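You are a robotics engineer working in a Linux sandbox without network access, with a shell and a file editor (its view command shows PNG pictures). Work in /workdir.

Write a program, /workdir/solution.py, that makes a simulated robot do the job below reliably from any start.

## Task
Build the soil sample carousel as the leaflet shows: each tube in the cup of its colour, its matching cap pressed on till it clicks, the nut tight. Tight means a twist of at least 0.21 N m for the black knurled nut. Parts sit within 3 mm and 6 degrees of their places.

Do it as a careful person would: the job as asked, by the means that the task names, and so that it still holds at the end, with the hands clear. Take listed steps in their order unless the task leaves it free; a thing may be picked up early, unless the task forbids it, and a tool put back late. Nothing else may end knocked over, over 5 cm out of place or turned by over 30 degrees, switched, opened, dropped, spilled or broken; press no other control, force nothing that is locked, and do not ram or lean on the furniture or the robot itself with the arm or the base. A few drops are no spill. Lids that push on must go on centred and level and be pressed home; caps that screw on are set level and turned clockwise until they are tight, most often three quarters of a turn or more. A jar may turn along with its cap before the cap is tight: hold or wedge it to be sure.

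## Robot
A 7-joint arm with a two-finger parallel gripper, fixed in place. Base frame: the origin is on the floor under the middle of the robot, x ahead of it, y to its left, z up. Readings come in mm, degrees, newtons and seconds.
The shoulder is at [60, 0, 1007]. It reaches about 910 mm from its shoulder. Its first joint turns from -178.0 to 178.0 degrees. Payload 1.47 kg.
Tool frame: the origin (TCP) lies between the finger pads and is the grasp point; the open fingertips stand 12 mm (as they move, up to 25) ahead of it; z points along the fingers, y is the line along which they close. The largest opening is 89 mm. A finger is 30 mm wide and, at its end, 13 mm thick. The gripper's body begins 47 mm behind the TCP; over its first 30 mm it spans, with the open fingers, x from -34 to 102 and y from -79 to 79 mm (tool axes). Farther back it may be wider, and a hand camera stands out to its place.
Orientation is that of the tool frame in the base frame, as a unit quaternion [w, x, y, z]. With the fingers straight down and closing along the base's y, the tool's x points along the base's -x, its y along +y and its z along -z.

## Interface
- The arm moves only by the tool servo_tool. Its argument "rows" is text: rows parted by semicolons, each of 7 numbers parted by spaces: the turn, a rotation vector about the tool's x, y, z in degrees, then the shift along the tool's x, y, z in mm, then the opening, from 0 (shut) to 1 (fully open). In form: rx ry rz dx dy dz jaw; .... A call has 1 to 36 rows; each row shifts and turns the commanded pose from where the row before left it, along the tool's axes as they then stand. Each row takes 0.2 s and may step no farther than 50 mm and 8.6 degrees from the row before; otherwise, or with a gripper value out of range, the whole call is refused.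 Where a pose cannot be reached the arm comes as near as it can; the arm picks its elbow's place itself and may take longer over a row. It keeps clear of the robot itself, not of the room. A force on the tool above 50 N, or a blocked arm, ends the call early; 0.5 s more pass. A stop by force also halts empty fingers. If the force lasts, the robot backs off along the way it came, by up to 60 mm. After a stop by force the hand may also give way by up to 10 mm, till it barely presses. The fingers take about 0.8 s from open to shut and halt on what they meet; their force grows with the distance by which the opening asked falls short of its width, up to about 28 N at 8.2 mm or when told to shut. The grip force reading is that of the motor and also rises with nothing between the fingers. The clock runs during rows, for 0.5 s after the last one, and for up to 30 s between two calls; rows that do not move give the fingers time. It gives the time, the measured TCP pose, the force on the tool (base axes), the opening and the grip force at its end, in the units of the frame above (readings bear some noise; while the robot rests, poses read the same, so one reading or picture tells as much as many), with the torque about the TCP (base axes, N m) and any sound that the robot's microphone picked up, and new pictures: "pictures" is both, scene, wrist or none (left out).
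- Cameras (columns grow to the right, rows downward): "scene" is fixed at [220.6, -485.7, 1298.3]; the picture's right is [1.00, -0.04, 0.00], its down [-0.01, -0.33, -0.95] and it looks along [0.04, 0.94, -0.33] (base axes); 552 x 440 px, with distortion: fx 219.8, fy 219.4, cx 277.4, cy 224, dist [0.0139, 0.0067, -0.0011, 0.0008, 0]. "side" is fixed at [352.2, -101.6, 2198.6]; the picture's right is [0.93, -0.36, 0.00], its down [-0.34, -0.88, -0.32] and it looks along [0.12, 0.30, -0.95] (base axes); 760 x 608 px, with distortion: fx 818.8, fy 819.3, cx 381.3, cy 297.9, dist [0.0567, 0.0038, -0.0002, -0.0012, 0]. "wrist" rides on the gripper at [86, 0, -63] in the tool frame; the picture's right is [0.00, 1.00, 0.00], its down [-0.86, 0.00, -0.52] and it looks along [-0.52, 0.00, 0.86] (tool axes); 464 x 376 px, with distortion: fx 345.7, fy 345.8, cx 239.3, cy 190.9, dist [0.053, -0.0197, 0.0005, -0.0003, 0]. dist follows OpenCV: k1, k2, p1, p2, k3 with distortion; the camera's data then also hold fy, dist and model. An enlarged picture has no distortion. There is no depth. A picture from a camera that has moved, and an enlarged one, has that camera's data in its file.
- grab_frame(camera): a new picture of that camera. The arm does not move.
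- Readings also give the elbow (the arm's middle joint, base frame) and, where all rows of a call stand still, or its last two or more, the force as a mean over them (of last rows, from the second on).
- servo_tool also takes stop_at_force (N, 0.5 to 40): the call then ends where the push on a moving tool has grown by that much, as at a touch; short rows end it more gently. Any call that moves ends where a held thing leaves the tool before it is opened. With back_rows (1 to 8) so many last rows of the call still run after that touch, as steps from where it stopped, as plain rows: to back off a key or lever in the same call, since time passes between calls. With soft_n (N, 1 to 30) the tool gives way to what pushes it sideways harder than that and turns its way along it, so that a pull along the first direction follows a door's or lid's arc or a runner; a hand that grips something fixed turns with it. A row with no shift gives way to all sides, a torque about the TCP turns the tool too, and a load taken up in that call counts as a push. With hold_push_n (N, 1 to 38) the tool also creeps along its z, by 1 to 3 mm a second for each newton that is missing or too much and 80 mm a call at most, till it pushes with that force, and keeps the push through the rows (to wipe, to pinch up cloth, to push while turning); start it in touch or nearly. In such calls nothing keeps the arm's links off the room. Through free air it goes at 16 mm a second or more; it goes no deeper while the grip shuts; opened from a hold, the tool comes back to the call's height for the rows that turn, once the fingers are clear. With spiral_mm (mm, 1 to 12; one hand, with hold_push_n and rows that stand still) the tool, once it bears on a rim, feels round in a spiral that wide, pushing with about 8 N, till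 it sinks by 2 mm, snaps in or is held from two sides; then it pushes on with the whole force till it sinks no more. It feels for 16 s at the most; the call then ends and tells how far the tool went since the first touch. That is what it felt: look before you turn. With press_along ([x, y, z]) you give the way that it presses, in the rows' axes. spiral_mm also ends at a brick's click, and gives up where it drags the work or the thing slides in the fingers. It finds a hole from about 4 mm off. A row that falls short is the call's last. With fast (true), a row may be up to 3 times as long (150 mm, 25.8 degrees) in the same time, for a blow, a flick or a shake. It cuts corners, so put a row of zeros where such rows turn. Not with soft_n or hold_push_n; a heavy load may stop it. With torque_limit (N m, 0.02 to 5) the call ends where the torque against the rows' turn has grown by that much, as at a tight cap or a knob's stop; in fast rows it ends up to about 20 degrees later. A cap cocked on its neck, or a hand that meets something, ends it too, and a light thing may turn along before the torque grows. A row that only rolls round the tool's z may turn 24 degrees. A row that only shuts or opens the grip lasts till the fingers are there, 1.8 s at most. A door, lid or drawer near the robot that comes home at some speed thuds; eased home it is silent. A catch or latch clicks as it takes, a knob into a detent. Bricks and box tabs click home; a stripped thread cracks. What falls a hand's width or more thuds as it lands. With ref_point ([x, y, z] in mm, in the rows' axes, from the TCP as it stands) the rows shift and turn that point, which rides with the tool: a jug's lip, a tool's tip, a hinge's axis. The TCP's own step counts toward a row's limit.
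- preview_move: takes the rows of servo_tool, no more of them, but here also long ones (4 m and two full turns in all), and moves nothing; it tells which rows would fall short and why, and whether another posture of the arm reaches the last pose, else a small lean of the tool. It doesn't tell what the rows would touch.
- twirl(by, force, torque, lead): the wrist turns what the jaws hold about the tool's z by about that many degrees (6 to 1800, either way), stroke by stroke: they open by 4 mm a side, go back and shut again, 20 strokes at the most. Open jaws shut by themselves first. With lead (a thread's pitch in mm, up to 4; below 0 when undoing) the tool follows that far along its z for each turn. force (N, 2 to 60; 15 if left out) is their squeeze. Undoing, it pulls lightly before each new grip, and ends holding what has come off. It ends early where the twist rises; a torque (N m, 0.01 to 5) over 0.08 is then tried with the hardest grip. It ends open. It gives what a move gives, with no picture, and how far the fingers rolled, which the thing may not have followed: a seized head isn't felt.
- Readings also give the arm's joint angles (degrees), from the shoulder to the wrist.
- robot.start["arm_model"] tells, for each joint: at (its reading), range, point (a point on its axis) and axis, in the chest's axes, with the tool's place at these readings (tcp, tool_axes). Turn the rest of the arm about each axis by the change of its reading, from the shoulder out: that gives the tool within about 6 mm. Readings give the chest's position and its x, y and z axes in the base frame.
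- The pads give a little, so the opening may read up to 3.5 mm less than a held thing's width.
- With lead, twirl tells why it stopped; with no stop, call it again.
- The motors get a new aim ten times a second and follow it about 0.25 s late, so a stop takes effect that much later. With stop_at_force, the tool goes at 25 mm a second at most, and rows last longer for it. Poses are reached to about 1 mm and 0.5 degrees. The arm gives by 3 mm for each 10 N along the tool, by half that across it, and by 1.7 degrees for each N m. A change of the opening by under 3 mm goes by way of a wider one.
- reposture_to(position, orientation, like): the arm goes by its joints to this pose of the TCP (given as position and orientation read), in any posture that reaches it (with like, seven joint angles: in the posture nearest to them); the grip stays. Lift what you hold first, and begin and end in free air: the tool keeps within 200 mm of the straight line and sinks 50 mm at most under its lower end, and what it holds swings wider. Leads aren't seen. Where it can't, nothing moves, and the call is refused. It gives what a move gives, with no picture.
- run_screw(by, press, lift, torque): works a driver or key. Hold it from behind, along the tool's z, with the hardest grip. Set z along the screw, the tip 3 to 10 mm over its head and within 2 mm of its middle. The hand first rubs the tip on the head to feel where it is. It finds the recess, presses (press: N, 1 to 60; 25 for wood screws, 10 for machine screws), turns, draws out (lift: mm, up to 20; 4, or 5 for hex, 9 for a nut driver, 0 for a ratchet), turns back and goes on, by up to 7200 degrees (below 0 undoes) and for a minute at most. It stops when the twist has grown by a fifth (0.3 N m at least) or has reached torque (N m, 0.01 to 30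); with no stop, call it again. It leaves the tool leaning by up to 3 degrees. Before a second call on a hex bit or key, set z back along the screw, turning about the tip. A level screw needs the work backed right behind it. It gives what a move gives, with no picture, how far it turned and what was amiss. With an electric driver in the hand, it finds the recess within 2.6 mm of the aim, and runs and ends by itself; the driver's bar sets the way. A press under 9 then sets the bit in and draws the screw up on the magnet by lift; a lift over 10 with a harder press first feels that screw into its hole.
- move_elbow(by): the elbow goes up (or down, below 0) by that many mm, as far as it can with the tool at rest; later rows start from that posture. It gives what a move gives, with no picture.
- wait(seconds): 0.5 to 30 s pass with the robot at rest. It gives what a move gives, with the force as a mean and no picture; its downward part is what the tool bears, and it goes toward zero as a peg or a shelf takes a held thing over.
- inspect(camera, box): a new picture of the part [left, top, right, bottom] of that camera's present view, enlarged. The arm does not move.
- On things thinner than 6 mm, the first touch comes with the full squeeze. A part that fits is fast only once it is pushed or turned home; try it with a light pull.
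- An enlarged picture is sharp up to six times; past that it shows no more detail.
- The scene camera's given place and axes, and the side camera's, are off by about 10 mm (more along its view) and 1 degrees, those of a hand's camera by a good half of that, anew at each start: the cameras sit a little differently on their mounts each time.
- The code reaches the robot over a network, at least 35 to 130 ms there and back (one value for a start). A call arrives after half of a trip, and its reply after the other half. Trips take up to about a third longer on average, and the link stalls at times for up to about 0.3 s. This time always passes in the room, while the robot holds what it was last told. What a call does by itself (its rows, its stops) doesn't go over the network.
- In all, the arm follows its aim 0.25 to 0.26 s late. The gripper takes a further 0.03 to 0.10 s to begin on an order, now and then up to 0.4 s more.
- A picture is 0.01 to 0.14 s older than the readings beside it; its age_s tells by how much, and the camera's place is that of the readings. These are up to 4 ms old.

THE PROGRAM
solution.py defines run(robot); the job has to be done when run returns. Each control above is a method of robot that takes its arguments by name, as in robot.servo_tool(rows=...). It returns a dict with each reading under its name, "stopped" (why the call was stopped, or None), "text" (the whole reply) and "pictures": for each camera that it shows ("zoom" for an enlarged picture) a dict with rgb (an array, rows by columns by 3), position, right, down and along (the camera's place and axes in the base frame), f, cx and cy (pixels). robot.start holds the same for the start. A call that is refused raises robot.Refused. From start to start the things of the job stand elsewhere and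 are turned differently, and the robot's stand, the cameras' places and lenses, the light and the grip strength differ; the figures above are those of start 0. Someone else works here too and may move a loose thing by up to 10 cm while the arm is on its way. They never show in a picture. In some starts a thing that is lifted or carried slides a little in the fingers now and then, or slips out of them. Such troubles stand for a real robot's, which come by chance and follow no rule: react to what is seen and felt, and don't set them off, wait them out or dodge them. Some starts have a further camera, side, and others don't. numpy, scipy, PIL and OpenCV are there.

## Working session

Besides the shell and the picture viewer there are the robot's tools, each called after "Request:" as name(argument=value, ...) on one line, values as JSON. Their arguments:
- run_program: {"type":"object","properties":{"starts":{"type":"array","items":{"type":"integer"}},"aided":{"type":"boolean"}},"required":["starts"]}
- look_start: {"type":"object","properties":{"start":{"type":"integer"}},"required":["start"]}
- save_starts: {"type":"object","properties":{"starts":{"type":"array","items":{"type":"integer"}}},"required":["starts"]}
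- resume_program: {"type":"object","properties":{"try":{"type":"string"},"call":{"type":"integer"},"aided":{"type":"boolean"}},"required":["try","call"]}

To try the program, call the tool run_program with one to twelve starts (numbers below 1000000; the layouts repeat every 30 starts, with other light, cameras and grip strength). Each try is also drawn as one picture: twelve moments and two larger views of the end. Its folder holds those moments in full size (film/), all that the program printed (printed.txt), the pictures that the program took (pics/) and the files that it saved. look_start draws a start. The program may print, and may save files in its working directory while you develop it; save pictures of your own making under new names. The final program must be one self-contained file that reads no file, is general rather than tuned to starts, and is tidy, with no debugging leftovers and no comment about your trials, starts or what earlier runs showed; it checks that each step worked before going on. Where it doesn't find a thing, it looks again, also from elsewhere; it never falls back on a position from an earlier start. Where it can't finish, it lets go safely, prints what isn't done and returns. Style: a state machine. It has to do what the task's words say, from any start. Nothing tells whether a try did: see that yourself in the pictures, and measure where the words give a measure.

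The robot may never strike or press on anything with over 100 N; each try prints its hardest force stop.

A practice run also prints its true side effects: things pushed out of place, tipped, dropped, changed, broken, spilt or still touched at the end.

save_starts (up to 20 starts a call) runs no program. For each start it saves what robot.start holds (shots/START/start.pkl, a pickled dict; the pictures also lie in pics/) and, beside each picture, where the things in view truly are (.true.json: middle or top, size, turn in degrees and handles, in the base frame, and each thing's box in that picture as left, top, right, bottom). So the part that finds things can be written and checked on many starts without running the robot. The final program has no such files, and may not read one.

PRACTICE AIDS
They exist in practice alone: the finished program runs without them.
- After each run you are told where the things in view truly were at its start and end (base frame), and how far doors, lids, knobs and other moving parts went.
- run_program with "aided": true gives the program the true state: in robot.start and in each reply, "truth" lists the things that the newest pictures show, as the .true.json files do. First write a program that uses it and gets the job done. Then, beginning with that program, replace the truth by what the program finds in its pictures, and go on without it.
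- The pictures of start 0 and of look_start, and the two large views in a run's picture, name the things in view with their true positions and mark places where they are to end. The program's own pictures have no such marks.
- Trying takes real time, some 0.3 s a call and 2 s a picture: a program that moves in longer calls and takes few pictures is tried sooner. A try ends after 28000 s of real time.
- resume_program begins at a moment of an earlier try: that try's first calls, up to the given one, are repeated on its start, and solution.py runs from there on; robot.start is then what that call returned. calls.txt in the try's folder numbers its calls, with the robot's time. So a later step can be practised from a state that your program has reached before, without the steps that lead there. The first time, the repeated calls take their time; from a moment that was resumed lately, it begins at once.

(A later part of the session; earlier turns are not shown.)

```bash
cd /workdir && cat dev/d_sight.py
```

```text
# ---------------------------------------------------------------------------------------------
# Sight
# ---------------------------------------------------------------------------------------------

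CLEAR = 32


def finger_boxes(opening):
    """The boxes of the finger on the side of +y: lowest and highest corner in the tool frame."""
    y, tip = opening / 2, fingertip(opening)
    return np.array([[[-15, y, tip - 38], [15, y + 7, tip]],
                     [[-8, y, tip - 50], [8, y + 13, tip]],
                     [[-12, y + 2, tip - 75], [12, y + 24, tip - 36]],
                     [[-12, y + 2, tip - 80], [12, y + 40, tip - 52]]])


class Camera:
    """The hand camera: where it sits on the tool, and how it renders the table's colour."""

    def __init__(self, picture, tool):
        axes = np.array([picture["right"], picture["down"], picture["along"]]).T
        self.mount = np.linalg.inv(tool) @ frame(picture["position"], Rotation.from_matrix(axes).as_matrix())
        self.box = [0, 0, picture["rgb"].shape[1], picture["rgb"].shape[0]]
        self.ground = np.ones(3)

    def hand_at(self, eye, heading, tilt):
        """The hand pose that puts the camera at a point."""
        hand = np.array([0, 0, 0, heading, tilt], float)
        hand[:3] = eye - tool_axes(hand) @ self.mount[:3, 3]
        return hand

    def hand_facing(self, point, distance, heading, tilt):
        along = tool_axes([0, 0, 0, heading, tilt]) @ self.mount[:3, 2]
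        return self.hand_at(point - distance * along, heading, tilt)


class View:
    """An undistorted picture of the hand camera, with the pose of the tool that took it."""

    def __init__(self, picture, camera, tool, opening):
        self.rgb, self.camera, self.tool, self.opening = picture["rgb"], camera, tool, opening
        self.focal, self.centre = picture["f"], np.array([picture["cx"], picture["cy"]])
        self.size = np.array(self.rgb.shape[1::-1])
        self.tones = np.sqrt(self.rgb.astype(np.float32))
        smooth = cv2.GaussianBlur(self.tones, (0, 0), 0.8)
        x, y = (cv2.Sobel(smooth, -1, *way) / 8 for way in ((1, 0), (0, 1)))
        self.faintest = max(0.07, 4 * float(np.median(norm(x[::4, ::4]))))
        doubled = np.stack([dot(x, x) - dot(y, y), 2 * dot(x, y)], -1)
        strength = dot(x, x) + dot(y, y) + (3 * self.faintest) ** 2
        self.directions = cv2.GaussianBlur(doubled / strength[..., None], (0, 0), 1.4)

    @property
    def pose(self):
        return self.tool @ self.camera.mount

    @property
    def eye(self):
        return self.pose[:3, 3]

    def project(self, points):
        """The pixels of points, and whether they lie in the picture."""
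        pose = self.pose
        x, y, depth = np.moveaxis((points - pose[:3, 3]) @ pose[:3, :3], -1, 0)
        scale = self.focal / np.maximum(depth, 1.0)
        u, v = x * scale + self.centre[0], y * scale + self.centre[1]
        inside = (u > 2) & (v > 2) & (u < self.size[0] - 3) & (v < self.size[1] - 3) & (depth > 20)
        return np.stack([u, v], -1), inside

    def rays(self, pixels):
        local = np.concatenate([(pixels - self.centre) / self.focal, np.ones_like(pixels[..., :1])], -1)
        return local @ self.pose[:3, :3].T

    def read(self, image, points, *layers):
        """What an image of this view holds at points, and whether they lie in it."""
        pixels, inside = self.project(points)
        pixels = np.rint(pixels * inside[..., None]).astype(int)
        return image[(pixels[..., 1], pixels[..., 0], *layers)], inside

    @cached_property
    def colours(self):
        """How strongly each pixel shows each colour; it counts in full from CLEAR on."""
        relative = np.float32(cv2.GaussianBlur(self.rgb, (0, 0), 0.7) / self.camera.ground)
        hue, saturation, value = cv2.split(cv2.cvtColor(relative, cv2.COLOR_RGB2HSV))
        lit = (value > 0.2) | (saturation * value > 0.07)
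        layers = [saturation / least * (abs(wrap(hue - middle)) < spread) * lit
                  for middle, spread, least in HUES.values()]
        layers[COLOURS.index("grey")] *= (value < 0.95) & (saturation < 0.3)
        layers.append((0.62 - value) / 0.17 * (saturation < 0.35))
        return np.uint8(np.clip(CLEAR * np.stack(layers, -1), 0, 255))

    def behind_fingers(self, points, margin=0.8):
        to_tool, hidden = np.linalg.inv(self.tool), np.zeros(len(points), bool)
        for mirror in ([1, 1, 1], [1, -1, 1]):
            eye = self.camera.mount[:3, 3] * mirror
            way = apply(to_tool, points) * mirror - eye + 1e-9
            for low, high in finger_boxes(self.opening):
                crossings = np.sort([(low - margin - eye) / way, (high + margin - eye) / way], axis=0)
                hidden |= crossings[0].max(1) < np.minimum(crossings[1].min(1), 1.0)
        return hidden

    def shows(self, points, things):
        """Which points lie in the picture, hidden neither by fingers nor by (shape, pose) pairs."""
        seen = self.project(points)[1] & ~self.behind_fingers(points)
        return seen & ~behind(points, self.eye, things)


def behind(points, eye, things):
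    """Which points are hidden from an eye by the bodies of (shape, pose) pairs."""
    hidden, skin = np.zeros(len(points), bool), 0.25
    rays = unit(points - eye)
    for shape, pose in things:
        middle = shape.middle(pose) - eye
        if not (dot(middle, middle) - (rays @ middle) ** 2 < shape.radius ** 2 + shape.height ** 2 / 4).any():
            continue
        to_part = np.linalg.inv(pose)
        local = apply(to_part, points)
        way = apply(to_part, eye) - local + 1e-9
        x, y, inner, outer, bottom, top = shape.bodies.T[:, :, None]
        enter, leave = np.sort([(bottom + skin - local[:, 2]) / way[:, 2],
                                (top - skin - local[:, 2]) / way[:, 2]], axis=0).clip(0, 1)
        x, y = local[:, 0] - x, local[:, 1] - y
        nearest = np.clip(-(x * way[:, 0] + y * way[:, 1]) / dot(way[:, :2], way[:, :2]), enter, leave)
        first, least, last = (np.hypot(x + t * way[:, 0], y + t * way[:, 1]) for t in (enter, nearest, leave))
        hidden |= ((leave > enter) & (least < outer - skin)
                   & (np.maximum(first, last) > inner + skin)).any(0)
    return hidden


def placed(poses, points, shifted=True):
    """Points, or directions, of a part at one pose or at many."""
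    turned = points @ np.swapaxes(poses[..., :3, :3], -1, -2)
    return turned + poses[..., None, :3, 3] if shifted else turned


def outline(edges, poses, eye):
    """The points and tangents of a shape's edges as an eye sees them."""
    points, tangents = placed(poses, edges[:, :3]), placed(poses, edges[:, 3:6], shifted=False)
    sideways = np.cross(tangents, eye - points)
    distance = np.maximum(norm(sideways), 20.0)[..., None]
    sideways, radius = unit(sideways), edges[:, 6:]
    lean = radius / distance
    return points + radius * (sideways * np.sqrt(1 - lean ** 2) + np.cross(sideways, tangents) * lean), tangents


def picture_normals(view, points, tangents):
    along = unit(view.project(points + 0.1 * tangents)[0] - view.project(points)[0])
    return along, np.stack([-along[..., 1], along[..., 0]], -1)


def match_edges(shape, pose, view, others, reach):
    """Seeks the shape's visible edges in a picture, up to reach mm from where they should be.

    Gives the indices of the edges sought, whether each was found, and the plane through the eye
    that it was found in, as a normal in the camera's axes.
    """
    points, tangents = outline(shape.edges, pose, view.eye)
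    sought = np.flatnonzero(view.shows(points, [(shape, pose), *others]))
    if len(sought) < 8:
        return sought[:0], np.zeros(0, bool), np.zeros((0, 3))
    pixels = view.project(points[sought])[0]
    along, across = picture_normals(view, points[sought], tangents[sought])
    reach = max(1.5, reach * view.focal / norm(pose[:3, 3] - view.eye))
    steps = np.arange(-reach - 3, reach + 3.1, 0.5)
    profiles = 0
    for aside in (-1.5, 0, 1.5):
        at = (pixels + aside * along)[:, None] + steps[:, None] * across[:, None]
        profiles = profiles + cv2.remap(view.tones, at.astype(np.float32), None, cv2.INTER_LINEAR,
                                        borderMode=cv2.BORDER_REPLICATE) / 3
    slope = 2 * norm(gaussian_filter1d(profiles, 1.3, axis=1, order=1))
    before, here, after = slope[:, :-2], slope[:, 1:-1], slope[:, 2:]
    offsets = steps[1:-1] + 0.25 * (before - after) / np.minimum(before - 2 * here + after, -1e-9)
    peaks = (here >= before) & (here > after) & (here > view.faintest) & (abs(offsets) < reach)
    merit = peaks * here / (here + 0.5) * np.exp(-np.minimum(offsets / reach, 2).clip(-2) ** 2)
    best = np.arange(len(sought)), merit.argmax(1)
    found = pixels + np.where(peaks[best], offsets[best], 0)[:, None] * across
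    planes = unit(np.cross(view.rays(found), view.rays(found + along))) @ view.pose[:3, :3]
    return sought, peaks[best], planes


def misfit(shape, pose, view, match):
    """For the edges found: their points, planes, distances from these, and the noise to expect."""
    sought, found, planes = match
    points = outline(shape.edges[sought[found]], pose, view.eye)[0]
    planes, rays = planes[found] @ view.pose[:3, :3].T, points - view.eye
    return points, planes, dot(planes, rays), np.hypot(0.15, 0.4 * norm(rays) / view.focal)


def moved(pose, change, axes, pivot):
    """A pose shifted along axes and turned about them at a pivot."""
    rotation = turn(axes @ change[3:])
    return frame(pivot + axes @ change[:3] - rotation @ pivot, rotation) @ pose


def adjust(shape, guess, views, slack, others=(), axes=np.eye(3), reaches=(4, 2, 1, 0.7),
           calibrate=False, starts=None):
    """Fits a shape's edges to pictures; slack tells how far it may shift and turn, along axes.

    With calibrate, the camera's mount is fitted too; starts then gives for each view the pose
    at which that view by itself shows the shape.
    """
    camera, pivot = views[0].camera, shape.middle(guess)
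    slack = np.r_[slack, np.array([20, 20, 20, 2, 2, 2]) * calibrate]
    mount, change, pose = camera.mount, np.zeros(12), guess
    for reach in reaches:
        matches = [match_edges(shape, start, view, others, reach)
                   for view, start in zip(views, starts or [pose] * len(views))]
        for step in range(6 if starts else 3):
            normal, target = np.eye(12), -change
            for view, match in zip(views, matches):
                points, planes, gaps, noise = misfit(shape, pose, view, match)
                own = view.pose[:3, :3]
                rows = slack * np.c_[planes @ axes, np.radians(np.cross(points - pivot, planes)) @ axes,
                                     -planes @ own, -np.radians(np.cross(points - view.eye, planes)) @ own]
                scale = np.maximum(noise, 20 / 2.5 ** step if starts else reach / 3)
                weights = 0.1 / noise ** 2 / (1 + (gaps / scale) ** 2)
                normal, target = normal + rows.T @ (rows * weights[:, None]), target - rows.T @ (gaps * weights)
            change = change + np.linalg.solve(normal, target)
            pose = moved(guess, (change * slack)[:6], axes, pivot)
            camera.mount = mount @ frame((change * slack)[6:9], turn((change * slack)[9:]))
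        starts = None
    return pose


def colour_support(shape, poses, view, visible=True):
    """How well the colours agree at one pose or at many, from 0 to 1, and how many dabs tell."""
    points, normals = placed(poses, shape.dabs[:, :3]), placed(poses, shape.dabs[:, 3:6], shifted=False)
    strength, inside = view.read(view.colours, points, shape.dabs[:, 6].astype(int))
    rays, shows = unit(view.eye - points), shape.dabs[:, 7]
    from_below = (shows == BESIDE) & (dot(rays, poses[..., None, :3, 2]) < 0)
    counts = inside & visible & (dot(normals, rays) * np.where(from_below, -1, 1) > 0.15)
    must, must_not = counts & (shows == SHOWS), counts & (shows != SHOWS)

    def mean(values, where):
        return (values * where).sum(-1) / (where.sum(-1) + 0.3)

    usual = np.maximum(mean(strength, must), CLEAR)[..., None]
    right = mean(np.minimum(strength / CLEAR, 1), must)
    wrong = mean(np.clip(2 * strength / usual - 0.6, 0, 1), must_not)
    return right * (1 - wrong), must.sum(-1)


def edge_support(shape, poses, view):
    """How well edges of the right direction lie near the shape's at many poses, and how many tell."""
    points, tangents = outline(shape.edges[::len(shape.edges) // 70 + 1], poses, view.eye)
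    doubled, inside = view.read(view.directions, points)
    x, y = np.moveaxis(picture_normals(view, points, tangents)[1], -1, 0)
    agreement = inside * (doubled[..., 0] * (x * x - y * y) + doubled[..., 1] * 2 * x * y)
    return agreement.sum(-1) / (inside.sum(-1) + 1), inside.sum(-1)


@dataclass
class Sighting:
    """A pose, and how well the pictures bear it out."""

    pose: np.ndarray
    edges: float        # share of the visible edges that are there
    colour: float
    count: int          # edges sought
    dabs: int = 0       # points at which the colour was seen
    mark: float = 9.0   # how clearly the mark tells the turn

    @property
    def good(self):
        return self.count >= 20 and self.edges > 0.5 and self.colour > (0.2 if self.edges > 0.85 else 0.5)

    @property
    def absent(self):
        return self.count >= 40 and self.edges < 0.5 and self.colour < 0.4

    @property
    def merit(self):
        return self.edges * self.count / (self.count + 8) + self.colour * self.dabs / (self.dabs + 2)

    @property
    def tally(self):
        """Like merit, but it grows with the number of edges that the pose explains."""
        return (self.edges - 0.45) * self.count * self.colour


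def judge(shape, pose, views, others=()):
    sought, there, agreement, dabs = 0, 0, 0.0, 0
    for view in views:
        match = match_edges(shape, pose, view, others, 1.0)
        _, _, gaps, noise = misfit(shape, pose, view, match)
        sought, there = sought + len(match[0]), there + (abs(gaps) < 0.3 + 1.5 * noise).sum()
        if shape.colour:
            visible = view.shows(apply(pose, shape.dabs[:, :3]), [(shape, pose), *others])
            share, count = colour_support(shape, pose, view, visible)
            agreement, dabs = agreement + share * count, dabs + count
    return Sighting(pose, there / max(sought, 1), agreement / dabs if dabs else 1.0, sought, dabs)


def turn_to_mark(shape, pose, views, others=()):
    """Of the like turns of a part, the one that has its mark in place; and how clear that is."""
    turns = [pose @ upright((0, 0, 0), 360.0 * k / shape.symmetry) for k in range(shape.symmetry)]
    contrasts = []
    for option in turns:
        samples = [np.zeros(1)]
        for view in views:
            rows = [apply(option, shape.mark + [0, y, 0]) for y in (0, -3, 3)]
            on, *beside = (view.read(view.tones, row)[0].mean(-1) for row in rows)
            clear = np.all([view.shows(row, [(shape, option), *others]) for row in rows], axis=0)
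            samples.append(np.min(shape.mark_sign * (on - np.array(beside)), axis=0)[clear])
        contrasts.append(np.concatenate(samples).mean())
    order = np.argsort(contrasts)
    return turns[order[-1]], contrasts[order[-1]] - max(contrasts[order[-2]], 0)


def poses_about(shape, centres, turns):
    """The poses with which a part has its middle at some centres."""
    feet = centres - turns[..., 2] * shape.height / 2
    poses = np.tile(np.eye(4), (*feet.shape[:-1], 1, 1))
    poses[..., :3, :3], poses[..., :3, 3] = turns, feet
    return poses.reshape(-1, 4, 4)


def resting_poses(shape, posture, centres):
    """The poses of a part in a posture about each of some centres, at all turns that differ."""
    sector = 360.0 if posture == LYING else 360.0 / shape.symmetry if shape.symmetry else 1.0
    step = 15.0 if posture == LYING else 6.0 if shape.symmetry == 4 else 9.0
    turns = Rotation.from_euler("yz", [[posture, yaw] for yaw in np.arange(0, sector, step)], degrees=True)
    return poses_about(shape, centres[:, None], turns.as_matrix())


def propped_poses(shape, pose):
    """Poses near to one in which the part is propped up on one side, its lowest point as high as before."""
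    middle, poses = shape.middle(pose), []
    for lift, way in product((3, 6, 10, 16, 26), towards(np.arange(0, 360, 30.0))):
        lean = np.degrees(np.arctan2(lift, max(1.5 * shape.radius, 0.8 * shape.height)))
        poses.append(moved(pose, np.r_[0, 0, 0, lean * way], np.eye(3), middle))
        poses[-1][2, 3] += apply(pose, shape.hull)[:, 2].min() - apply(poses[-1], shape.hull)[:, 2].min()
    shifts = np.array([frame((x, y, 0)) for x, y in product(range(-6, 7, 2), repeat=2)])
    return (shifts[:, None] @ np.array(poses)).reshape(-1, 4, 4)


def coloured_places(shape, view, level):
    """Points at a level which the picture shows near to a patch that may be the part."""
    def distance_to(mask):
        return cv2.distanceTransform(np.uint8(~mask), cv2.DIST_L2, 3).clip(0, 1e4) * pixel

    pixel = (view.eye[2] - level) / max(-view.pose[2, 2], 0.5) / view.focal
    coloured = view.colours[..., COLOURS.index(shape.colour)] > 0.8 * CLEAR
    small = shape.radius < 30
    too_wide = distance_to(distance_to(~coloured) > 30) < 36
    near = distance_to(distance_to(~coloured | too_wide) > 2) < (40 if shape.symmetry == 1 else 12)
    step = max((3.0 if small else 5.0) / pixel, 1.0)
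    pixels = np.mgrid[0:view.size[0] - 1:step, 0:view.size[1] - 1:step].reshape(2, -1).T
    rays = view.rays(pixels[near[pixels[:, 1].astype(int), pixels[:, 0].astype(int)]])
    rays = rays[unit(rays)[:, 2] < -0.5]
    points = view.eye + rays * (level - view.eye[2]) / rays[:, 2:]
    return points[~view.behind_fingers(points, 3.0)]


def pooled(measure, shape, poses, views, doubt):
    """A measure of support at many poses, as a mean over the views that see each."""
    total, weight = np.zeros(len(poses)), np.full(len(poses), float(doubt))
    for view in views:
        seen = np.flatnonzero(view.project(shape.middle(poses))[1])
        for some in np.array_split(seen, len(seen) // 2000 + 1):
            share, count = measure(shape, poses[some], view)
            total[some] += share * count
            weight[some] += count
    return total / weight


def likeliest(shape, poses, views):
    """The pose whose edges some pictures support best."""
    return poses[pooled(edge_support, shape, poses, views, 25).argmax()]


def best_poses(shape, poses, views, count):
    """The few poses, well apart, that some pictures support best, each with its merit."""
    merit = 3 * pooled(edge_support, shape, poses, views, 25)
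    if shape.colour:
        merit += pooled(colour_support, shape, poses, views, 5)
    best = []
    while len(best) < count and merit.max(initial=0) > 0:
        best.append((merit.max(), poses[merit.argmax()]))
        near = norm(shape.middle(poses) - shape.middle(best[-1][1])) < 15
        merit[near & (abs(poses[:, 2, 2] - best[-1][1][2, 2]) < 0.5)] = 0
    return best


def tumbled_poses(shape, centres, views):
    """Poses at any attitude about some centres: round by round, the best ones are varied less and less."""
    chance = np.random.default_rng(len(centres))
    centres = chance.choice(centres, 16000 * (len(centres) > 0))
    poses = poses_about(shape, centres, turn(chance.normal(0, 120, centres.shape)))
    for spread, count in ((7, 100), (4, 60), (2.5, 30), (1.5, 10)):
        best = [pose for _, pose in best_poses(shape, poses, views, count)]
        poses = np.reshape(best * (4000 // count), (-1, 4, 4))
        shifts, angles = chance.normal(0, spread, (2, len(poses), 3))
        poses = poses_about(shape, shape.middle(poses) + shifts, turn(3 * angles) @ poses[:, :3, :3])
    return poses


def posture_of(pose):
    return 90.0 * round(lean_of(pose) / 90)


def resting_slack(pose, height=3.0):
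    lean = 8.0 * (3 < lean_of(pose) < 177)
    return np.array([8, 8, height, lean, lean, 10])


def depth_points(first, second):
    """Points, in the first camera's frame, of all that shows edges in two pictures side by side."""
    baseline = second.eye - first.eye
    down = unit(np.cross(first.pose[:3, 2], baseline))
    axes = np.stack([unit(baseline), down, np.cross(unit(baseline), down)], 1)
    lens = np.array([[first.focal, 0, first.centre[0]], [0, first.focal, first.centre[1]], [0, 0, 1]])
    span = 112
    pair = [cv2.warpPerspective(view.rgb, lens @ axes.T @ view.pose[:3, :3] @ np.linalg.inv(lens),
                                tuple(map(int, view.size)), borderMode=cv2.BORDER_REPLICATE)
            for view in (first, second)]
    matcher = cv2.StereoSGBM_create(0, span, 5, P1=300, P2=1500, disp12MaxDiff=1, uniquenessRatio=15,
                                    speckleWindowSize=60, speckleRange=1)
    shift = matcher.compute(*(np.pad(image, ((0, 0), (span, 0), (0, 0))) for image in pair))[:, span:] / 16
    tones = cv2.GaussianBlur(np.sqrt(pair[0].astype(np.float32)), (0, 0), 1)
    along, across = (norm(cv2.Sobel(tones, -1, *way) / 8) for way in ((1, 0), (0, 1)))
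    telling = (along > 2 * first.faintest) & (along > 0.35 * across)
    v, u = np.nonzero(telling & (shift > 8) & (np.arange(first.size[0]) > shift + 2))
    local = np.c_[u - first.centre[0], v - first.centre[1], np.full(len(u), first.focal)]
    points = first.eye + (local * norm(baseline) / shift[v, u, None]) @ axes.T
    clear = ~first.behind_fingers(points, 4.0) & ~second.behind_fingers(points, 4.0)
    return apply(np.linalg.inv(first.pose), points[clear])
```

```bash
cd /workdir && cat dev/e_scene.py; cat dev/zdev.py
```

```text
# ---------------------------------------------------------------------------------------------
# The scene: where the things are, as far as the pictures tell
# ---------------------------------------------------------------------------------------------

CELL = 8.0


def showing(views, point):
    """The views that have a point in the picture and look down on it."""
    return [view for view in views if view.project(point)[1] and unit(view.eye - point)[2] > 0.4]


def seated(shape, pose, place):
    """Whether a part is where it belongs."""
    turned = abs(wrap(yaw_of(pose) - yaw_of(place))) * (shape.symmetry > 0)
    off = shape.middle(pose) - shape.middle(place)
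    return norm(off[:2]) < 3.5 and abs(off[2]) < 2 and turned < 5 and lean_of(pose) < 5


class Scene:
    def __init__(self, shoulder):
        self.shoulder = shoulder
        self.base = Thing("base", base_shape())
        self.parts = make_parts()
        self.clutter = np.zeros((0, 3))     # points of the things that are no part of the kit
        self.floor_space = np.zeros((0, 3))  # x, y and the distance to where the bare table ends

    @property
    def table(self):
        return self.base.pose[2, 3]

    @property
    def spindle(self):
        return self.base.pose[:2, 3]

    @property
    def loose(self):
        return [part for part in self.parts if not part.fitted]

    def named(self, name):
        return next(part for part in self.parts if part.name == name)

    def socket(self, part):
        """The part that a tube goes into, or that a cap goes onto."""
        return self.named("guide plate" if part.kind == "tube" else f"{part.shape.colour} tube")

    def place_of(self, part):
        return self.base.pose @ part.seat

    def others(self, *left_out):
        return [(thing.shape, thing.pose) for thing in (self.base, *self.parts)
                if thing.pose is not None and thing not in left_out]

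    def obstacles(self, *left_out):
        return np.vstack([self.clutter, *(apply(pose, shape.hull) for shape, pose in self.others(*left_out))])

    def carousel(self, before=None):
        """Points of the carousel as it will be in the end, or when it is a part's turn."""
        parts = self.parts[:self.parts.index(before)] if before else self.parts
        return np.vstack([apply(self.base.pose, self.base.shape.hull),
                          *(apply(self.place_of(part), part.shape.hull) for part in parts)])

    def over_base(self, points):
        return abs(apply(np.linalg.inv(self.base.pose), points)[..., :2]).max(-1) < 76

    def above_ground(self, shape, pose):
        """How far a part's lowest point is above the table, or above the base's plate."""
        above = shape.lowest(pose) - self.table
        return above - BASE_PLATE * (above > BASE_PLATE / 2 and self.over_base(shape.middle(pose)))

    def room_at(self, places):
        """How far the bare table reaches about some places."""
        distances, nearest = cKDTree(self.floor_space[:, :2]).query(places)
        return self.floor_space[nearest, 2] - distances

    def over_place(self, part):
        """Whether a part stands on the axis of its place."""
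        off = part.shape.middle(part.pose) - part.shape.middle(self.place_of(part))
        return norm(off[:2]) < 4 and off[2] > -3 and lean_of(part.pose) < 8

    def find_base(self, views, cloud):
        """Seeks the base under whatever stands about as high as its motor."""
        shape = self.base.shape
        cloud = cloud[norm(cloud[:, :2] - self.shoulder[:2]) > 250]
        counts, levels = np.histogram(cloud[:, 2], self.shoulder[2] + np.arange(-500, 0, 2.0))
        level = levels[gaussian_filter1d(counts * 1.0, 2).argmax()]
        tops = np.unique(np.rint(cloud[abs(cloud[:, 2] - level - 42) < 12, :2] / 6), axis=0) * 6
        grid = self.shoulder[:2] + np.mgrid[-720:721:5, -720:721:5].reshape(2, -1).T
        grid = grid[cKDTree(tops).query_ball_point(grid, 40, return_length=True) > 20]
        feet = np.c_[grid, np.full(len(grid), level - 6)]
        candidates = []
        for view in views:
            poses = resting_poses(shape, STANDING, feet[view.project(feet)[1]] + UP * shape.height / 2)
            candidates += [(merit, pose, view) for merit, pose in best_poses(shape, poses, [view], 2)]
        sightings = [judge(shape, adjust(shape, pose, [view], resting_slack(pose, 8)), [view])
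                     for _, pose, view in sorted(candidates, key=lambda candidate: -candidate[0])[:6]]
        best = max(sightings, key=lambda sighting: sighting.tally, default=None)
        self.base.pose = best.pose if best and best.good else None

    def base_in(self, view):
        """Where one picture shows the base, were the camera mounted as it is taken to be."""
        shape, pose = self.base.shape, self.base.pose
        shifts = np.mgrid[-30:31:3, -30:31:3, -12:13:6].reshape(3, -1).T
        poses = np.tile(pose, (len(shifts), 1, 1))
        poses[:, :3, 3] += shifts
        return adjust(shape, likeliest(shape, poses, [view]), [view], (8, 8, 8, 1, 1, 3))

    def calibrate(self, views):
        """Fits the base and the camera's mount to pictures from many sides; gives the support."""
        shape = self.base.shape
        pairs = [(view, self.base_in(view)) for view in views]
        pairs = [(view, pose) for view, pose in pairs if judge(shape, pose, [view]).good]
        if len(pairs) < 6:
            return Sighting(self.base.pose, 0, 0, 0)
        views, starts = map(list, zip(*pairs))
        pose = adjust(shape, self.base.pose, views, (20, 20, 20, 0, 0, 5), calibrate=True, starts=starts,
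                      reaches=(1, 1.5, 1, 0.7, 0.7))
        sighting = judge(shape, pose, views)
        self.base.pose, sighting.mark = turn_to_mark(shape, pose, views)
        return sighting

    def learn_ground(self, views):
        """Takes the table's colour, about the base, as the measure of all colours."""
        ring = np.vstack([around(r, self.table, 90, self.spindle)[0] for r in range(110, 230, 15)])
        samples = np.vstack([view.read(view.rgb, ring)[0][view.shows(ring, [])] for view in views]) * 1.0
        pale = samples[np.ptp(samples, axis=1) < 0.35 * samples.max(1)]
        views[0].camera.ground = np.median(pale / pale.mean(1, keepdims=True), axis=0) * np.median(pale)

    def sight(self, part, guess, views):
        """Fits a part that rests somewhere, and settles which end of it is which."""
        shape, others = part.shape, self.others(part)
        views = showing(views, shape.middle(guess))
        if not views:
            return Sighting(guess, 0, 0, 0)

        def fit(start, reaches):
            above, lying = self.above_ground(shape, start), abs(start[2, 2]) < 0.06
            flat = (lying or abs(start[2, 2]) > 0.998) and above < 3
            start = levelled(frame(-above * UP) @ start) if flat else start
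            slack = resting_slack(start, 0.7 * lying if flat else 3)
            pose = adjust(shape, start, views, slack, others, reaches=reaches)
            if flat and abs(pose[2, 2] - start[2, 2]) > 0.07:
                return fit(pose, reaches)
            return judge(shape, pose, views, others)

        sighting = fit(guess, (4, 3, 2, 1, 0.7))
        if sighting.edges < 0.75 and sighting.colour > 0.4:
            pose = likeliest(shape, propped_poses(shape, sighting.pose), views)
            pose = adjust(shape, pose, views, (8, 8, 4, 8, 8, 10), others, reaches=(4, 3, 2))
            loose = fit(pose, (1.5, 1, 0.7))
            if loose.edges > sighting.edges + 0.1 and shape.lowest(loose.pose) > self.table - 3:
                sighting = loose
        if INVERTED in shape.postures and sighting.merit > 1:
            flips = np.array([sighting.pose @ frame(UP * (shape.height + shift), np.diag([1.0, -1, -1]))
                              for shift in np.linspace(-0.4, 0.4, 25) * shape.height])
            sighting = max(sighting, fit(likeliest(shape, flips, views), (3, 2, 1, 0.7)),
                           key=lambda option: option.tally)
        if part.kind == "collar" and lean_of(sighting.pose) > 90:
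            sighting.pose = sighting.pose @ frame(UP * shape.height, np.diag([1.0, -1, -1]))
        if shape.symmetry > 1 and sighting.good:
            sighting.pose, sighting.mark = turn_to_mark(shape, sighting.pose, views, others)
        return sighting

    def vacant(self, part, poses):
        """The poses of a part that no other part is known to take."""
        taken = cKDTree(np.vstack([self.shoulder, *(
            apply(pose, np.vstack([shape.hull, shape.hull * [0.4, 0.4, 1]]))
            for shape, pose in self.others(part, self.base))]))
        for share in (0.15, 0.5):
            core = poses[:, :3, 3] + share * part.shape.height * poses[:, :3, 2]
            poses = poses[taken.query(core, distance_upper_bound=9)[0] > 9]
        return poses

    def places(self, part, view, height):
        """Points in reach, at a height over the table, at which a picture has the part's colour."""
        places = coloured_places(part.shape, view, self.table + height)
        return places[norm(places[:, :2] - self.shoulder[:2]) < 950]

    def resting(self, part, views, postures, levels=(0, BASE_PLATE)):
        """Poses at rest on some levels that have the part's colours in one of the pictures."""
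        shape, found = part.shape, []
        for view, level, posture in product(views, levels, postures):
            places = self.places(part, view, level + 2 + (shape.radius if posture == LYING else shape.height / 2))
            places = places[self.over_base(places)] if level == BASE_PLATE else places
            poses = self.vacant(part, resting_poses(shape, posture, places))
            colour = pooled(colour_support, shape, poses, [view], 1)
            found.append(poses[np.argsort(-colour)[:min(250, (colour > 0.2).sum())]])
        return np.concatenate(found)

    def guesses(self, part, views):
        """Sets of poses at which a part may be, the likeliest first."""
        shape, some = part.shape, views[::1 + (len(views) > 8)]
        yield self.resting(part, some, (STANDING, LYING) if part.kind == "tube" else (STANDING,))
        if part is self.loose[0]:
            heights = np.arange(0, SPINDLE_TIP - part.seat[2, 3], 3.0)
            yield resting_poses(shape, STANDING, shape.middle(self.place_of(part)) + np.outer(heights, UP))
        if part.kind != "tube" and LYING in shape.postures:
            yield self.resting(part, some, (LYING,))
        yield self.resting(part, some, shape.postures[:2], (20, 35, 50, 110, 140))
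        places = [self.places(part, view, height) for view, height in product(some, range(8, 170, 16))]
        yield tumbled_poses(shape, np.vstack(places), views)

    def find(self, part, views):
        """Seeks a lost part all over some pictures; a pose that is not on free ground needs better support."""
        best, found = 1.0 + 0.15 * min(part.mirages, 3), None
        for poses in self.guesses(part, views) if views else ():
            for _, pose in best_poses(part.shape, poses, views, 3):
                sighting = self.sight(part, pose, views)
                above = self.above_ground(part.shape, sighting.pose)
                merit = sighting.merit - 0.2 * (abs(above) > 3 or not len(self.vacant(part, sighting.pose[None])))
                if sighting.good and merit > best and above > -6:
                    best, found = merit, sighting.pose
                if best > 1.7:
                    break
            if best > 1.55:
                break
        if found is not None:
            part.pose = found
            self.clutter = self.clutter[cKDTree(apply(found, part.shape.hull)).query(self.clutter)[0] > 12]

    def review(self, views):
        """Gives up for lost the parts that some pictures should show and do not.

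        Those on the carousel are only asked for in several pictures, and while nothing can be hiding them.
        """
        hidden = len(views) < 3 or self.named("star").fitted or any(part.pose is None for part in self.parts)
        covered = [self.socket(part) for part in self.parts if part.kind == "cap" and part.fitted]
        for part in self.parts:
            if part.pose is not None and not (part.fitted and (part.on_spindle or hidden or part in covered)):
                seen = showing(views, part.shape.middle(part.pose))
                if judge(part.shape, part.pose, seen, self.others(part)).absent:
                    print(f"the {part.name} is no longer where it was")
                    part.lose()

    def map_clutter(self, cloud, views):
        """Keeps, of the points above the table, the clumps that all views bear out and no part explains.

        What is known to stand taller than any part stays on the map till a view gainsays it.
        """
        cloud = np.vstack([cloud, *[self.clutter[self.clutter[:, 2] > self.table + 100]] * 4])
        cloud = cloud[(cloud[:, 2] > self.table + 6) & (norm(cloud[:, :2] - self.shoulder[:2]) < 1150)]
        cloud = cloud[~self.over_base(cloud)]
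        cloud = cloud[cKDTree(self.obstacles()[len(self.clutter):]).query(cloud)[0] > 12]
        cells, which, counts = np.unique(np.rint(cloud / CELL), axis=0, return_inverse=True, return_counts=True)
        points = np.stack([np.bincount(which.ravel(), axis) for axis in cloud.T], 1) / counts[:, None]
        points = points[counts >= 4]
        edges, inside = np.array([view.read(norm(view.directions), points) for view in views]).transpose(1, 0, 2)
        points = points[(inside * (edges < 0.15)).sum(0) <= 0.15 * inside.sum(0)]
        tree = cKDTree(points)
        _, clumps = connected_components(tree.sparse_distance_matrix(tree, 2 * CELL))
        self.clutter = points[np.bincount(clumps)[clumps] >= 20]

    def map_table(self, views):
        """Finds how far the bare table reaches about each point of it."""
        steps = np.arange(-900, 901, CELL)
        grid = np.stack(np.meshgrid(self.shoulder[0] + steps, self.shoulder[1] + steps, [self.table]), -1)
        points = grid.reshape(-1, 3)
        seen, pale = np.zeros((2, len(points)))
        for view in views:
            colour, inside = view.read(cv2.GaussianBlur(view.rgb, (0, 0), 1.5) / view.camera.ground, points)
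            inside[inside] = view.shows(points[inside], self.others())
            seen += inside
            pale += inside & (np.ptp(colour, axis=1) < 0.15 * colour.max(1)) & (colour.mean(1) > 0.5)
        bare = (pale >= 2) & (pale > 0.75 * seen) | self.over_base(points)
        bare |= cKDTree(self.obstacles()[len(self.clutter):, :2]).query(points[:, :2])[0] < CELL
        patches = label(~bare.reshape(grid.shape[:2]))[0]
        bare = (patches == 0) | (np.bincount(patches.ravel())[patches] < 25)
        room = CELL * cv2.distanceTransform(np.uint8(bare), cv2.DIST_L2, 5)
        regions = label(room > 2 * CELL)[0].ravel()
        on_table = regions == regions[norm(points[:, :2] - self.spindle).argmin()]
        self.floor_space = np.c_[points[:, :2], room.ravel()][on_table]


# ======================= development aids (never part of the final build) =======================
import pickle as _pk, time as _tm, traceback as _tb
_LOG=[]; _JOB=[None]; _T0=_tm.time(); _TRUTH={}
def _short(n): return {'brass collar':'collar','white cup plate':'cup plate','grey guide plate':'guide plate','orange star keeper':'star','black knurled nut':'nut'}.get(n,n.replace(' sample tube',' tube').replace(' tube cap',' cap'))
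_F=[None]
def _say(*a):
    if _F[0] is None: _F[0]=open('trace.txt','w')
    print(*a,file=_F[0],flush=True)
def _r(x,n=1): return np.round(np.asarray(x,float),n).tolist()
def _snapshot(j):
    sc=j.scene; e=j.errand
    return dict(mount=j.camera.mount,ground=j.camera.ground,base=sc.base.pose,parts=[(p.pose if p.pose is None else p.pose.copy(),p.fitted) for p in sc.parts],part=j.part and j.part.name,hold=e and e.hold.copy(),holding=j.holding,clock=j.arm.reply['clock'])
def _look(self):
    self.arm.settle(); r=self.robot.inspect(camera='wrist',box=self.camera.box); pic=r['pictures']['zoom']
    T={_short(t['name']):t for t in r.get('truth') or []}; _TRUTH.clear(); _TRUTH.update(T)
    _LOG.append(dict(state=self.state_name,pic={k:v for k,v in pic.items() if k!='rgb'},png=cv2.imencode('.png',pic['rgb'])[1],tool=self.arm.measured,op=self.arm.opening,truth=T,**_snapshot(self)))
    v=View(pic,self.camera,self.arm.measured,self.arm.opening); v.n=len(_LOG)-1; return v
Job.look=_look
def _wrap_state(name):
    f=getattr(Job,name)
    def g(self):
        self.state_name=name; t=_tm.process_time(); n=len(_LOG); res=None
        try:
            res=f(self); return res
        except Exception as ex:
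            res=ex; raise
        finally:
            a=self.arm; e=self.errand; x=''
            if name=='choose' and res==State.APPROACH: x='pick %s m%.1f%s %s'%(_r(e.pick,0),e.merit,' axial'*e.axial+' skew'*int(e.opening>e.part.shape.grip_width+11),'' if e.spot is None else 'spot %s slant %d h%d'%(_r(e.spot,0),e.slant,e.heading))
            if name=='calibrate' and self.scene.base.pose is not None: x='base %s %.2f mount %s'%(_r(self.scene.base.pose[:3,3],2),yaw_of(self.scene.base.pose),_r(self.camera.mount[:3,3],2))
            if name in('insert',): x='left %.1f heard %s'%(self.height_left(),a.heard[:40])
            if name=='grasp': x='op %.1f f%.0f'%(a.opening,a.reply['finger_force'])
            if name=='take_stock':
                x='missing %s clutter %d'%([p.name for p in self.scene.parts if p.pose is None],len(self.scene.clutter)); _pk.dump((self.scene.clutter,self.scene.floor_space),open('map.pkl','wb'))
            if name=='check' and self.part.pose is not None: x='off %s yaw %.1f lean %.1f'%(_r(self.part.shape.middle(self.part.pose)-self.part.shape.middle(self.scene.place_of(self.part))),wrap(yaw_of(self.part.pose)-yaw_of(self.scene.base.pose)),lean_of(self.part.pose))
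            _say('%4.0f c%d v%d %-9s %-11s cpu%.1f %s%s'%(a.reply['clock'],_CALLS[0],n,name,self.part.name if self.part else '',_tm.process_time()-t,x,'' if isinstance(res,State) else ' !! %r'%res))
    setattr(Job,name,g)
for _s in State:
    if _s is not State.END: _wrap_state(_s.name.lower())
_sight=Scene.sight
def _sight2(self,part,guess,views):
    s=_sight(self,part,guess,views)
    if _JOB[0].state_name=='approach':
        t=_TRUTH.get(part.name); _say('       sight e%.2f c%.2f n%d mark%.1f moved %s lean %.0f'%(s.edges,s.colour,s.count,s.mark,_r(s.pose[:3,3]-guess[:3,3]),lean_of(s.pose)),'err %s %.0f'%(_r(part.shape.middle(s.pose)-t['centre']),wrap(yaw_of(s.pose)-t['yaw']) if part.shape.symmetry else 0) if t else '')
    return s
Scene.sight=_sight2
_sh=Job.see_hold
def _sh2(self,view):
    h=self.errand.hold; ok=_sh(self,view); g=self.errand.hold; sh=self.part.shape; t=_TRUTH.get(self.part.name); s=judge(sh,view.tool@g,[view])
    _say('       hold ok=%s e%.2f c%.2f d%s rot%s'%(ok,s.edges,s.colour,_r(sh.middle(g)-sh.middle(h),2),_r(Rotation.from_matrix(g[:3,:3]@h[:3,:3].T).as_rotvec(degrees=True))),'err %s tilt %s'%(_r(sh.middle(view.tool@g)-t['centre']),t['tilt']) if t else '')
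    return ok
Job.see_hold=_sh2
_sf=Job.see_fitted
def _sf2(self,part,views,others):
    s=_sf(self,part,views,others); _say('       fitted %s e%.2f c%.2f n%d off %s'%(part.name,s.edges,s.colour,s.count,_r(part.shape.middle(s.pose)-part.shape.middle(self.scene.place_of(part))))); return s
Job.see_fitted=_sf2
_cal=Scene.calibrate
def _cal2(self,views):
    s=_cal(self,views); _say('       cal views %d e%.2f mark %.1f'%(len(views),s.edges,s.mark)); return s
Scene.calibrate=_cal2
_press=Arm.press
def _press2(self,force,*a,**k):
    p=self.measured[:3,3]; l=_JOB[0].height_left(); _press(self,force,*a,**k); _say('       PRESS at left %.1f %s %s went %s: %s'%(l,force,list(k),_r(self.measured[:3,3]-p),(self.reply['stopped'] or '')[:70]))
Arm.press=_press2
_tw=Job.twist_borne
def _tw2(self):
    n=_CALLS[0]; t=_tw(self); _say('       twist %.3f after %d rows'%(t,_CALLS[0]-n-1)); return t
Job.twist_borne=_tw2
_find=Scene.find
def _find2(self,part,views):
    _find(self,part,views); T={}
    for v in views: T.update(_LOG[v.n]['truth'])
    t=T.get(part.name); c=None if part.pose is None else part.shape.middle(part.pose)
    if _JOB[0].state_name!='take_stock' or c is None or (t and (norm(c-t['centre'])>6 or (abs(lean_of(part.pose)-t['tilt'])>10 and part.kind!='collar'))):
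        _say('       FIND',part.name,None if c is None else (_r(c,0),round(lean_of(part.pose))),'truth',t and (t['centre'],t['tilt']))
Scene.find=_find2
_lose=Scene.review
def _rev2(self,views):
    a=[p for p in self.parts if p.pose is not None]; _lose(self,views)
    for p in a:
        if p.pose is None: _say('       REVIEW lost',p.name,_r(p.last_seen,0),'truth',(_TRUTH.get(p.name) or {}).get('centre'))
Scene.review=_rev2
_CALLS=[0]
_swing=Arm.swing
def _swing2(self,hand):
    q=posture(hand,self.shoulder)[0]; d=self.joints-q
    try: ok=_swing(self,hand)
    except Exception as ex:
        if _JOB[0].state_name!='survey': _say('       SWING refused',_r(hand,0),'from',_r(self.hand,0),_r(d,0),str(ex)[:80])
        raise
    if _JOB[0].state_name!='survey' and (abs(d[:6]).max()>45 or not ok or abs(self.joints-q).max()>12): _say('       SWING',ok,_r(hand,0),'by',_r(d,0),'left',_r(self.joints-q,0))
    return ok
Arm.swing=_swing2
# ---- fault injection: the program is not told
DROP=0.0
SCRAMBLE={}
ONLY_PREP=False
_rng=np.random.default_rng(); _glide=Arm.glide; _DROPS={}
def _glide2(self,hands,gently=False):
    j=_JOB[0]
    if j.holding and j.state_name in('carry','set_down') and _DROPS.get(j.part.name,0)<1 and _rng.random()<DROP*{'nut':2,'star':1.5,'plate':1,'collar':1.5}.get(j.part.kind,1):
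        _DROPS[j.part.name]=1; k=_rng.integers(1,len(hands)+1)
        if not _glide(self,hands[:k],gently): return False
        _say('       INJECT drop',j.part.name,_r(self.hand,0)); self.jaw=min((j.part.shape.grip_width+12)/89,1)
        self.run_rows([[0,0,0,*_rng.normal(0,6,2),0]]*3); self.aim=self.measured
        self.settle(); self.set_opening(0); return False
    return _glide(self,hands,gently)
Arm.glide=_glide2
_next=Planner.next_errand
def _next2(self):
    for name,goal in list(SCRAMBLE.items()):
        p=self.scene.named(name)
        if p.pose is None: continue
        if abs(lean_of(p.pose)-goal)<20 or p.trips>5: _say('       INJECT scrambled',name,round(lean_of(p.pose))); del SCRAMBLE[name]; p.trips=0; continue
        def turns(shape,slant):
            k=8*(shape.height<30); return [90-k,k-90] if abs(slant)<45 else [(180-k)*np.sign(slant)]
        for e in self.errands(p,p.pose,TILTS,turns,self.scene.obstacles(p))[:8]:
            if e.merit>3 and self.find_spot(e): return e
        _say('       INJECT cannot scramble',name); del SCRAMBLE[name]
    e=_next(self)
    if ONLY_PREP and e and e.fitting: raise GiveUp('prepared')
    return e
Planner.next_errand=_next2
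class _Robot:
    def __init__(s,r): s.r=r; s.start=r.start; s.Refused=r.Refused
    def __getattr__(s,n):
        def f(**k):
            _CALLS[0]+=1; r=getattr(s.r,n)(**k)
            st=r.get('stopped')
            if r.get('heard') and 'snap' not in str(r['heard']): _say('       HEARD',r['heard'])
            if (st and 'as much as was asked' not in st and 'spiral_mm' not in k) or 'out of reach' in r['text']: _say('       STOP',n,(st or r['text'][max(r['text'].find('out of reach')-30,0):].split('\n')[0])[:160],r.get('position'),_r(r['joint angles'],0))
            if n=='twirl': _say('       twirl',r.get('fingers rolled'),r['position'],r['wrist_torque'])
            return r
        return f
def run(robot):
    globals()['_rng']=np.random.default_rng(int(abs(sum(robot.start['position']))*10)+int(robot.start['pictures']['wrist']['rgb'].sum()%9973))
    j=_JOB[0]=Job(_Robot(robot))
    try: j.run()
    except Exception: _say(_tb.format_exc()); print(_tb.format_exc()[-900:])
    finally:
        sv=[i for i,l in enumerate(_LOG) if l['state']=='survey']; drop=set(sv[62:-32]); rest=[i for i in range(len(_LOG)) if i not in drop]; drop|=set(rest[170:-30])
        _pk.dump(dict(log=[dict(l,png=None) if i in drop else l for i,l in enumerate(_LOG)],end=_snapshot(j),start={k:v for k,v in robot.start.items() if k!='pictures'},wrist=robot.start['pictures']['wrist']),open('log.pkl','wb')); _say('real %.0f cpu %.0f'%(_tm.time()-_T0,_tm.process_time()))
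```

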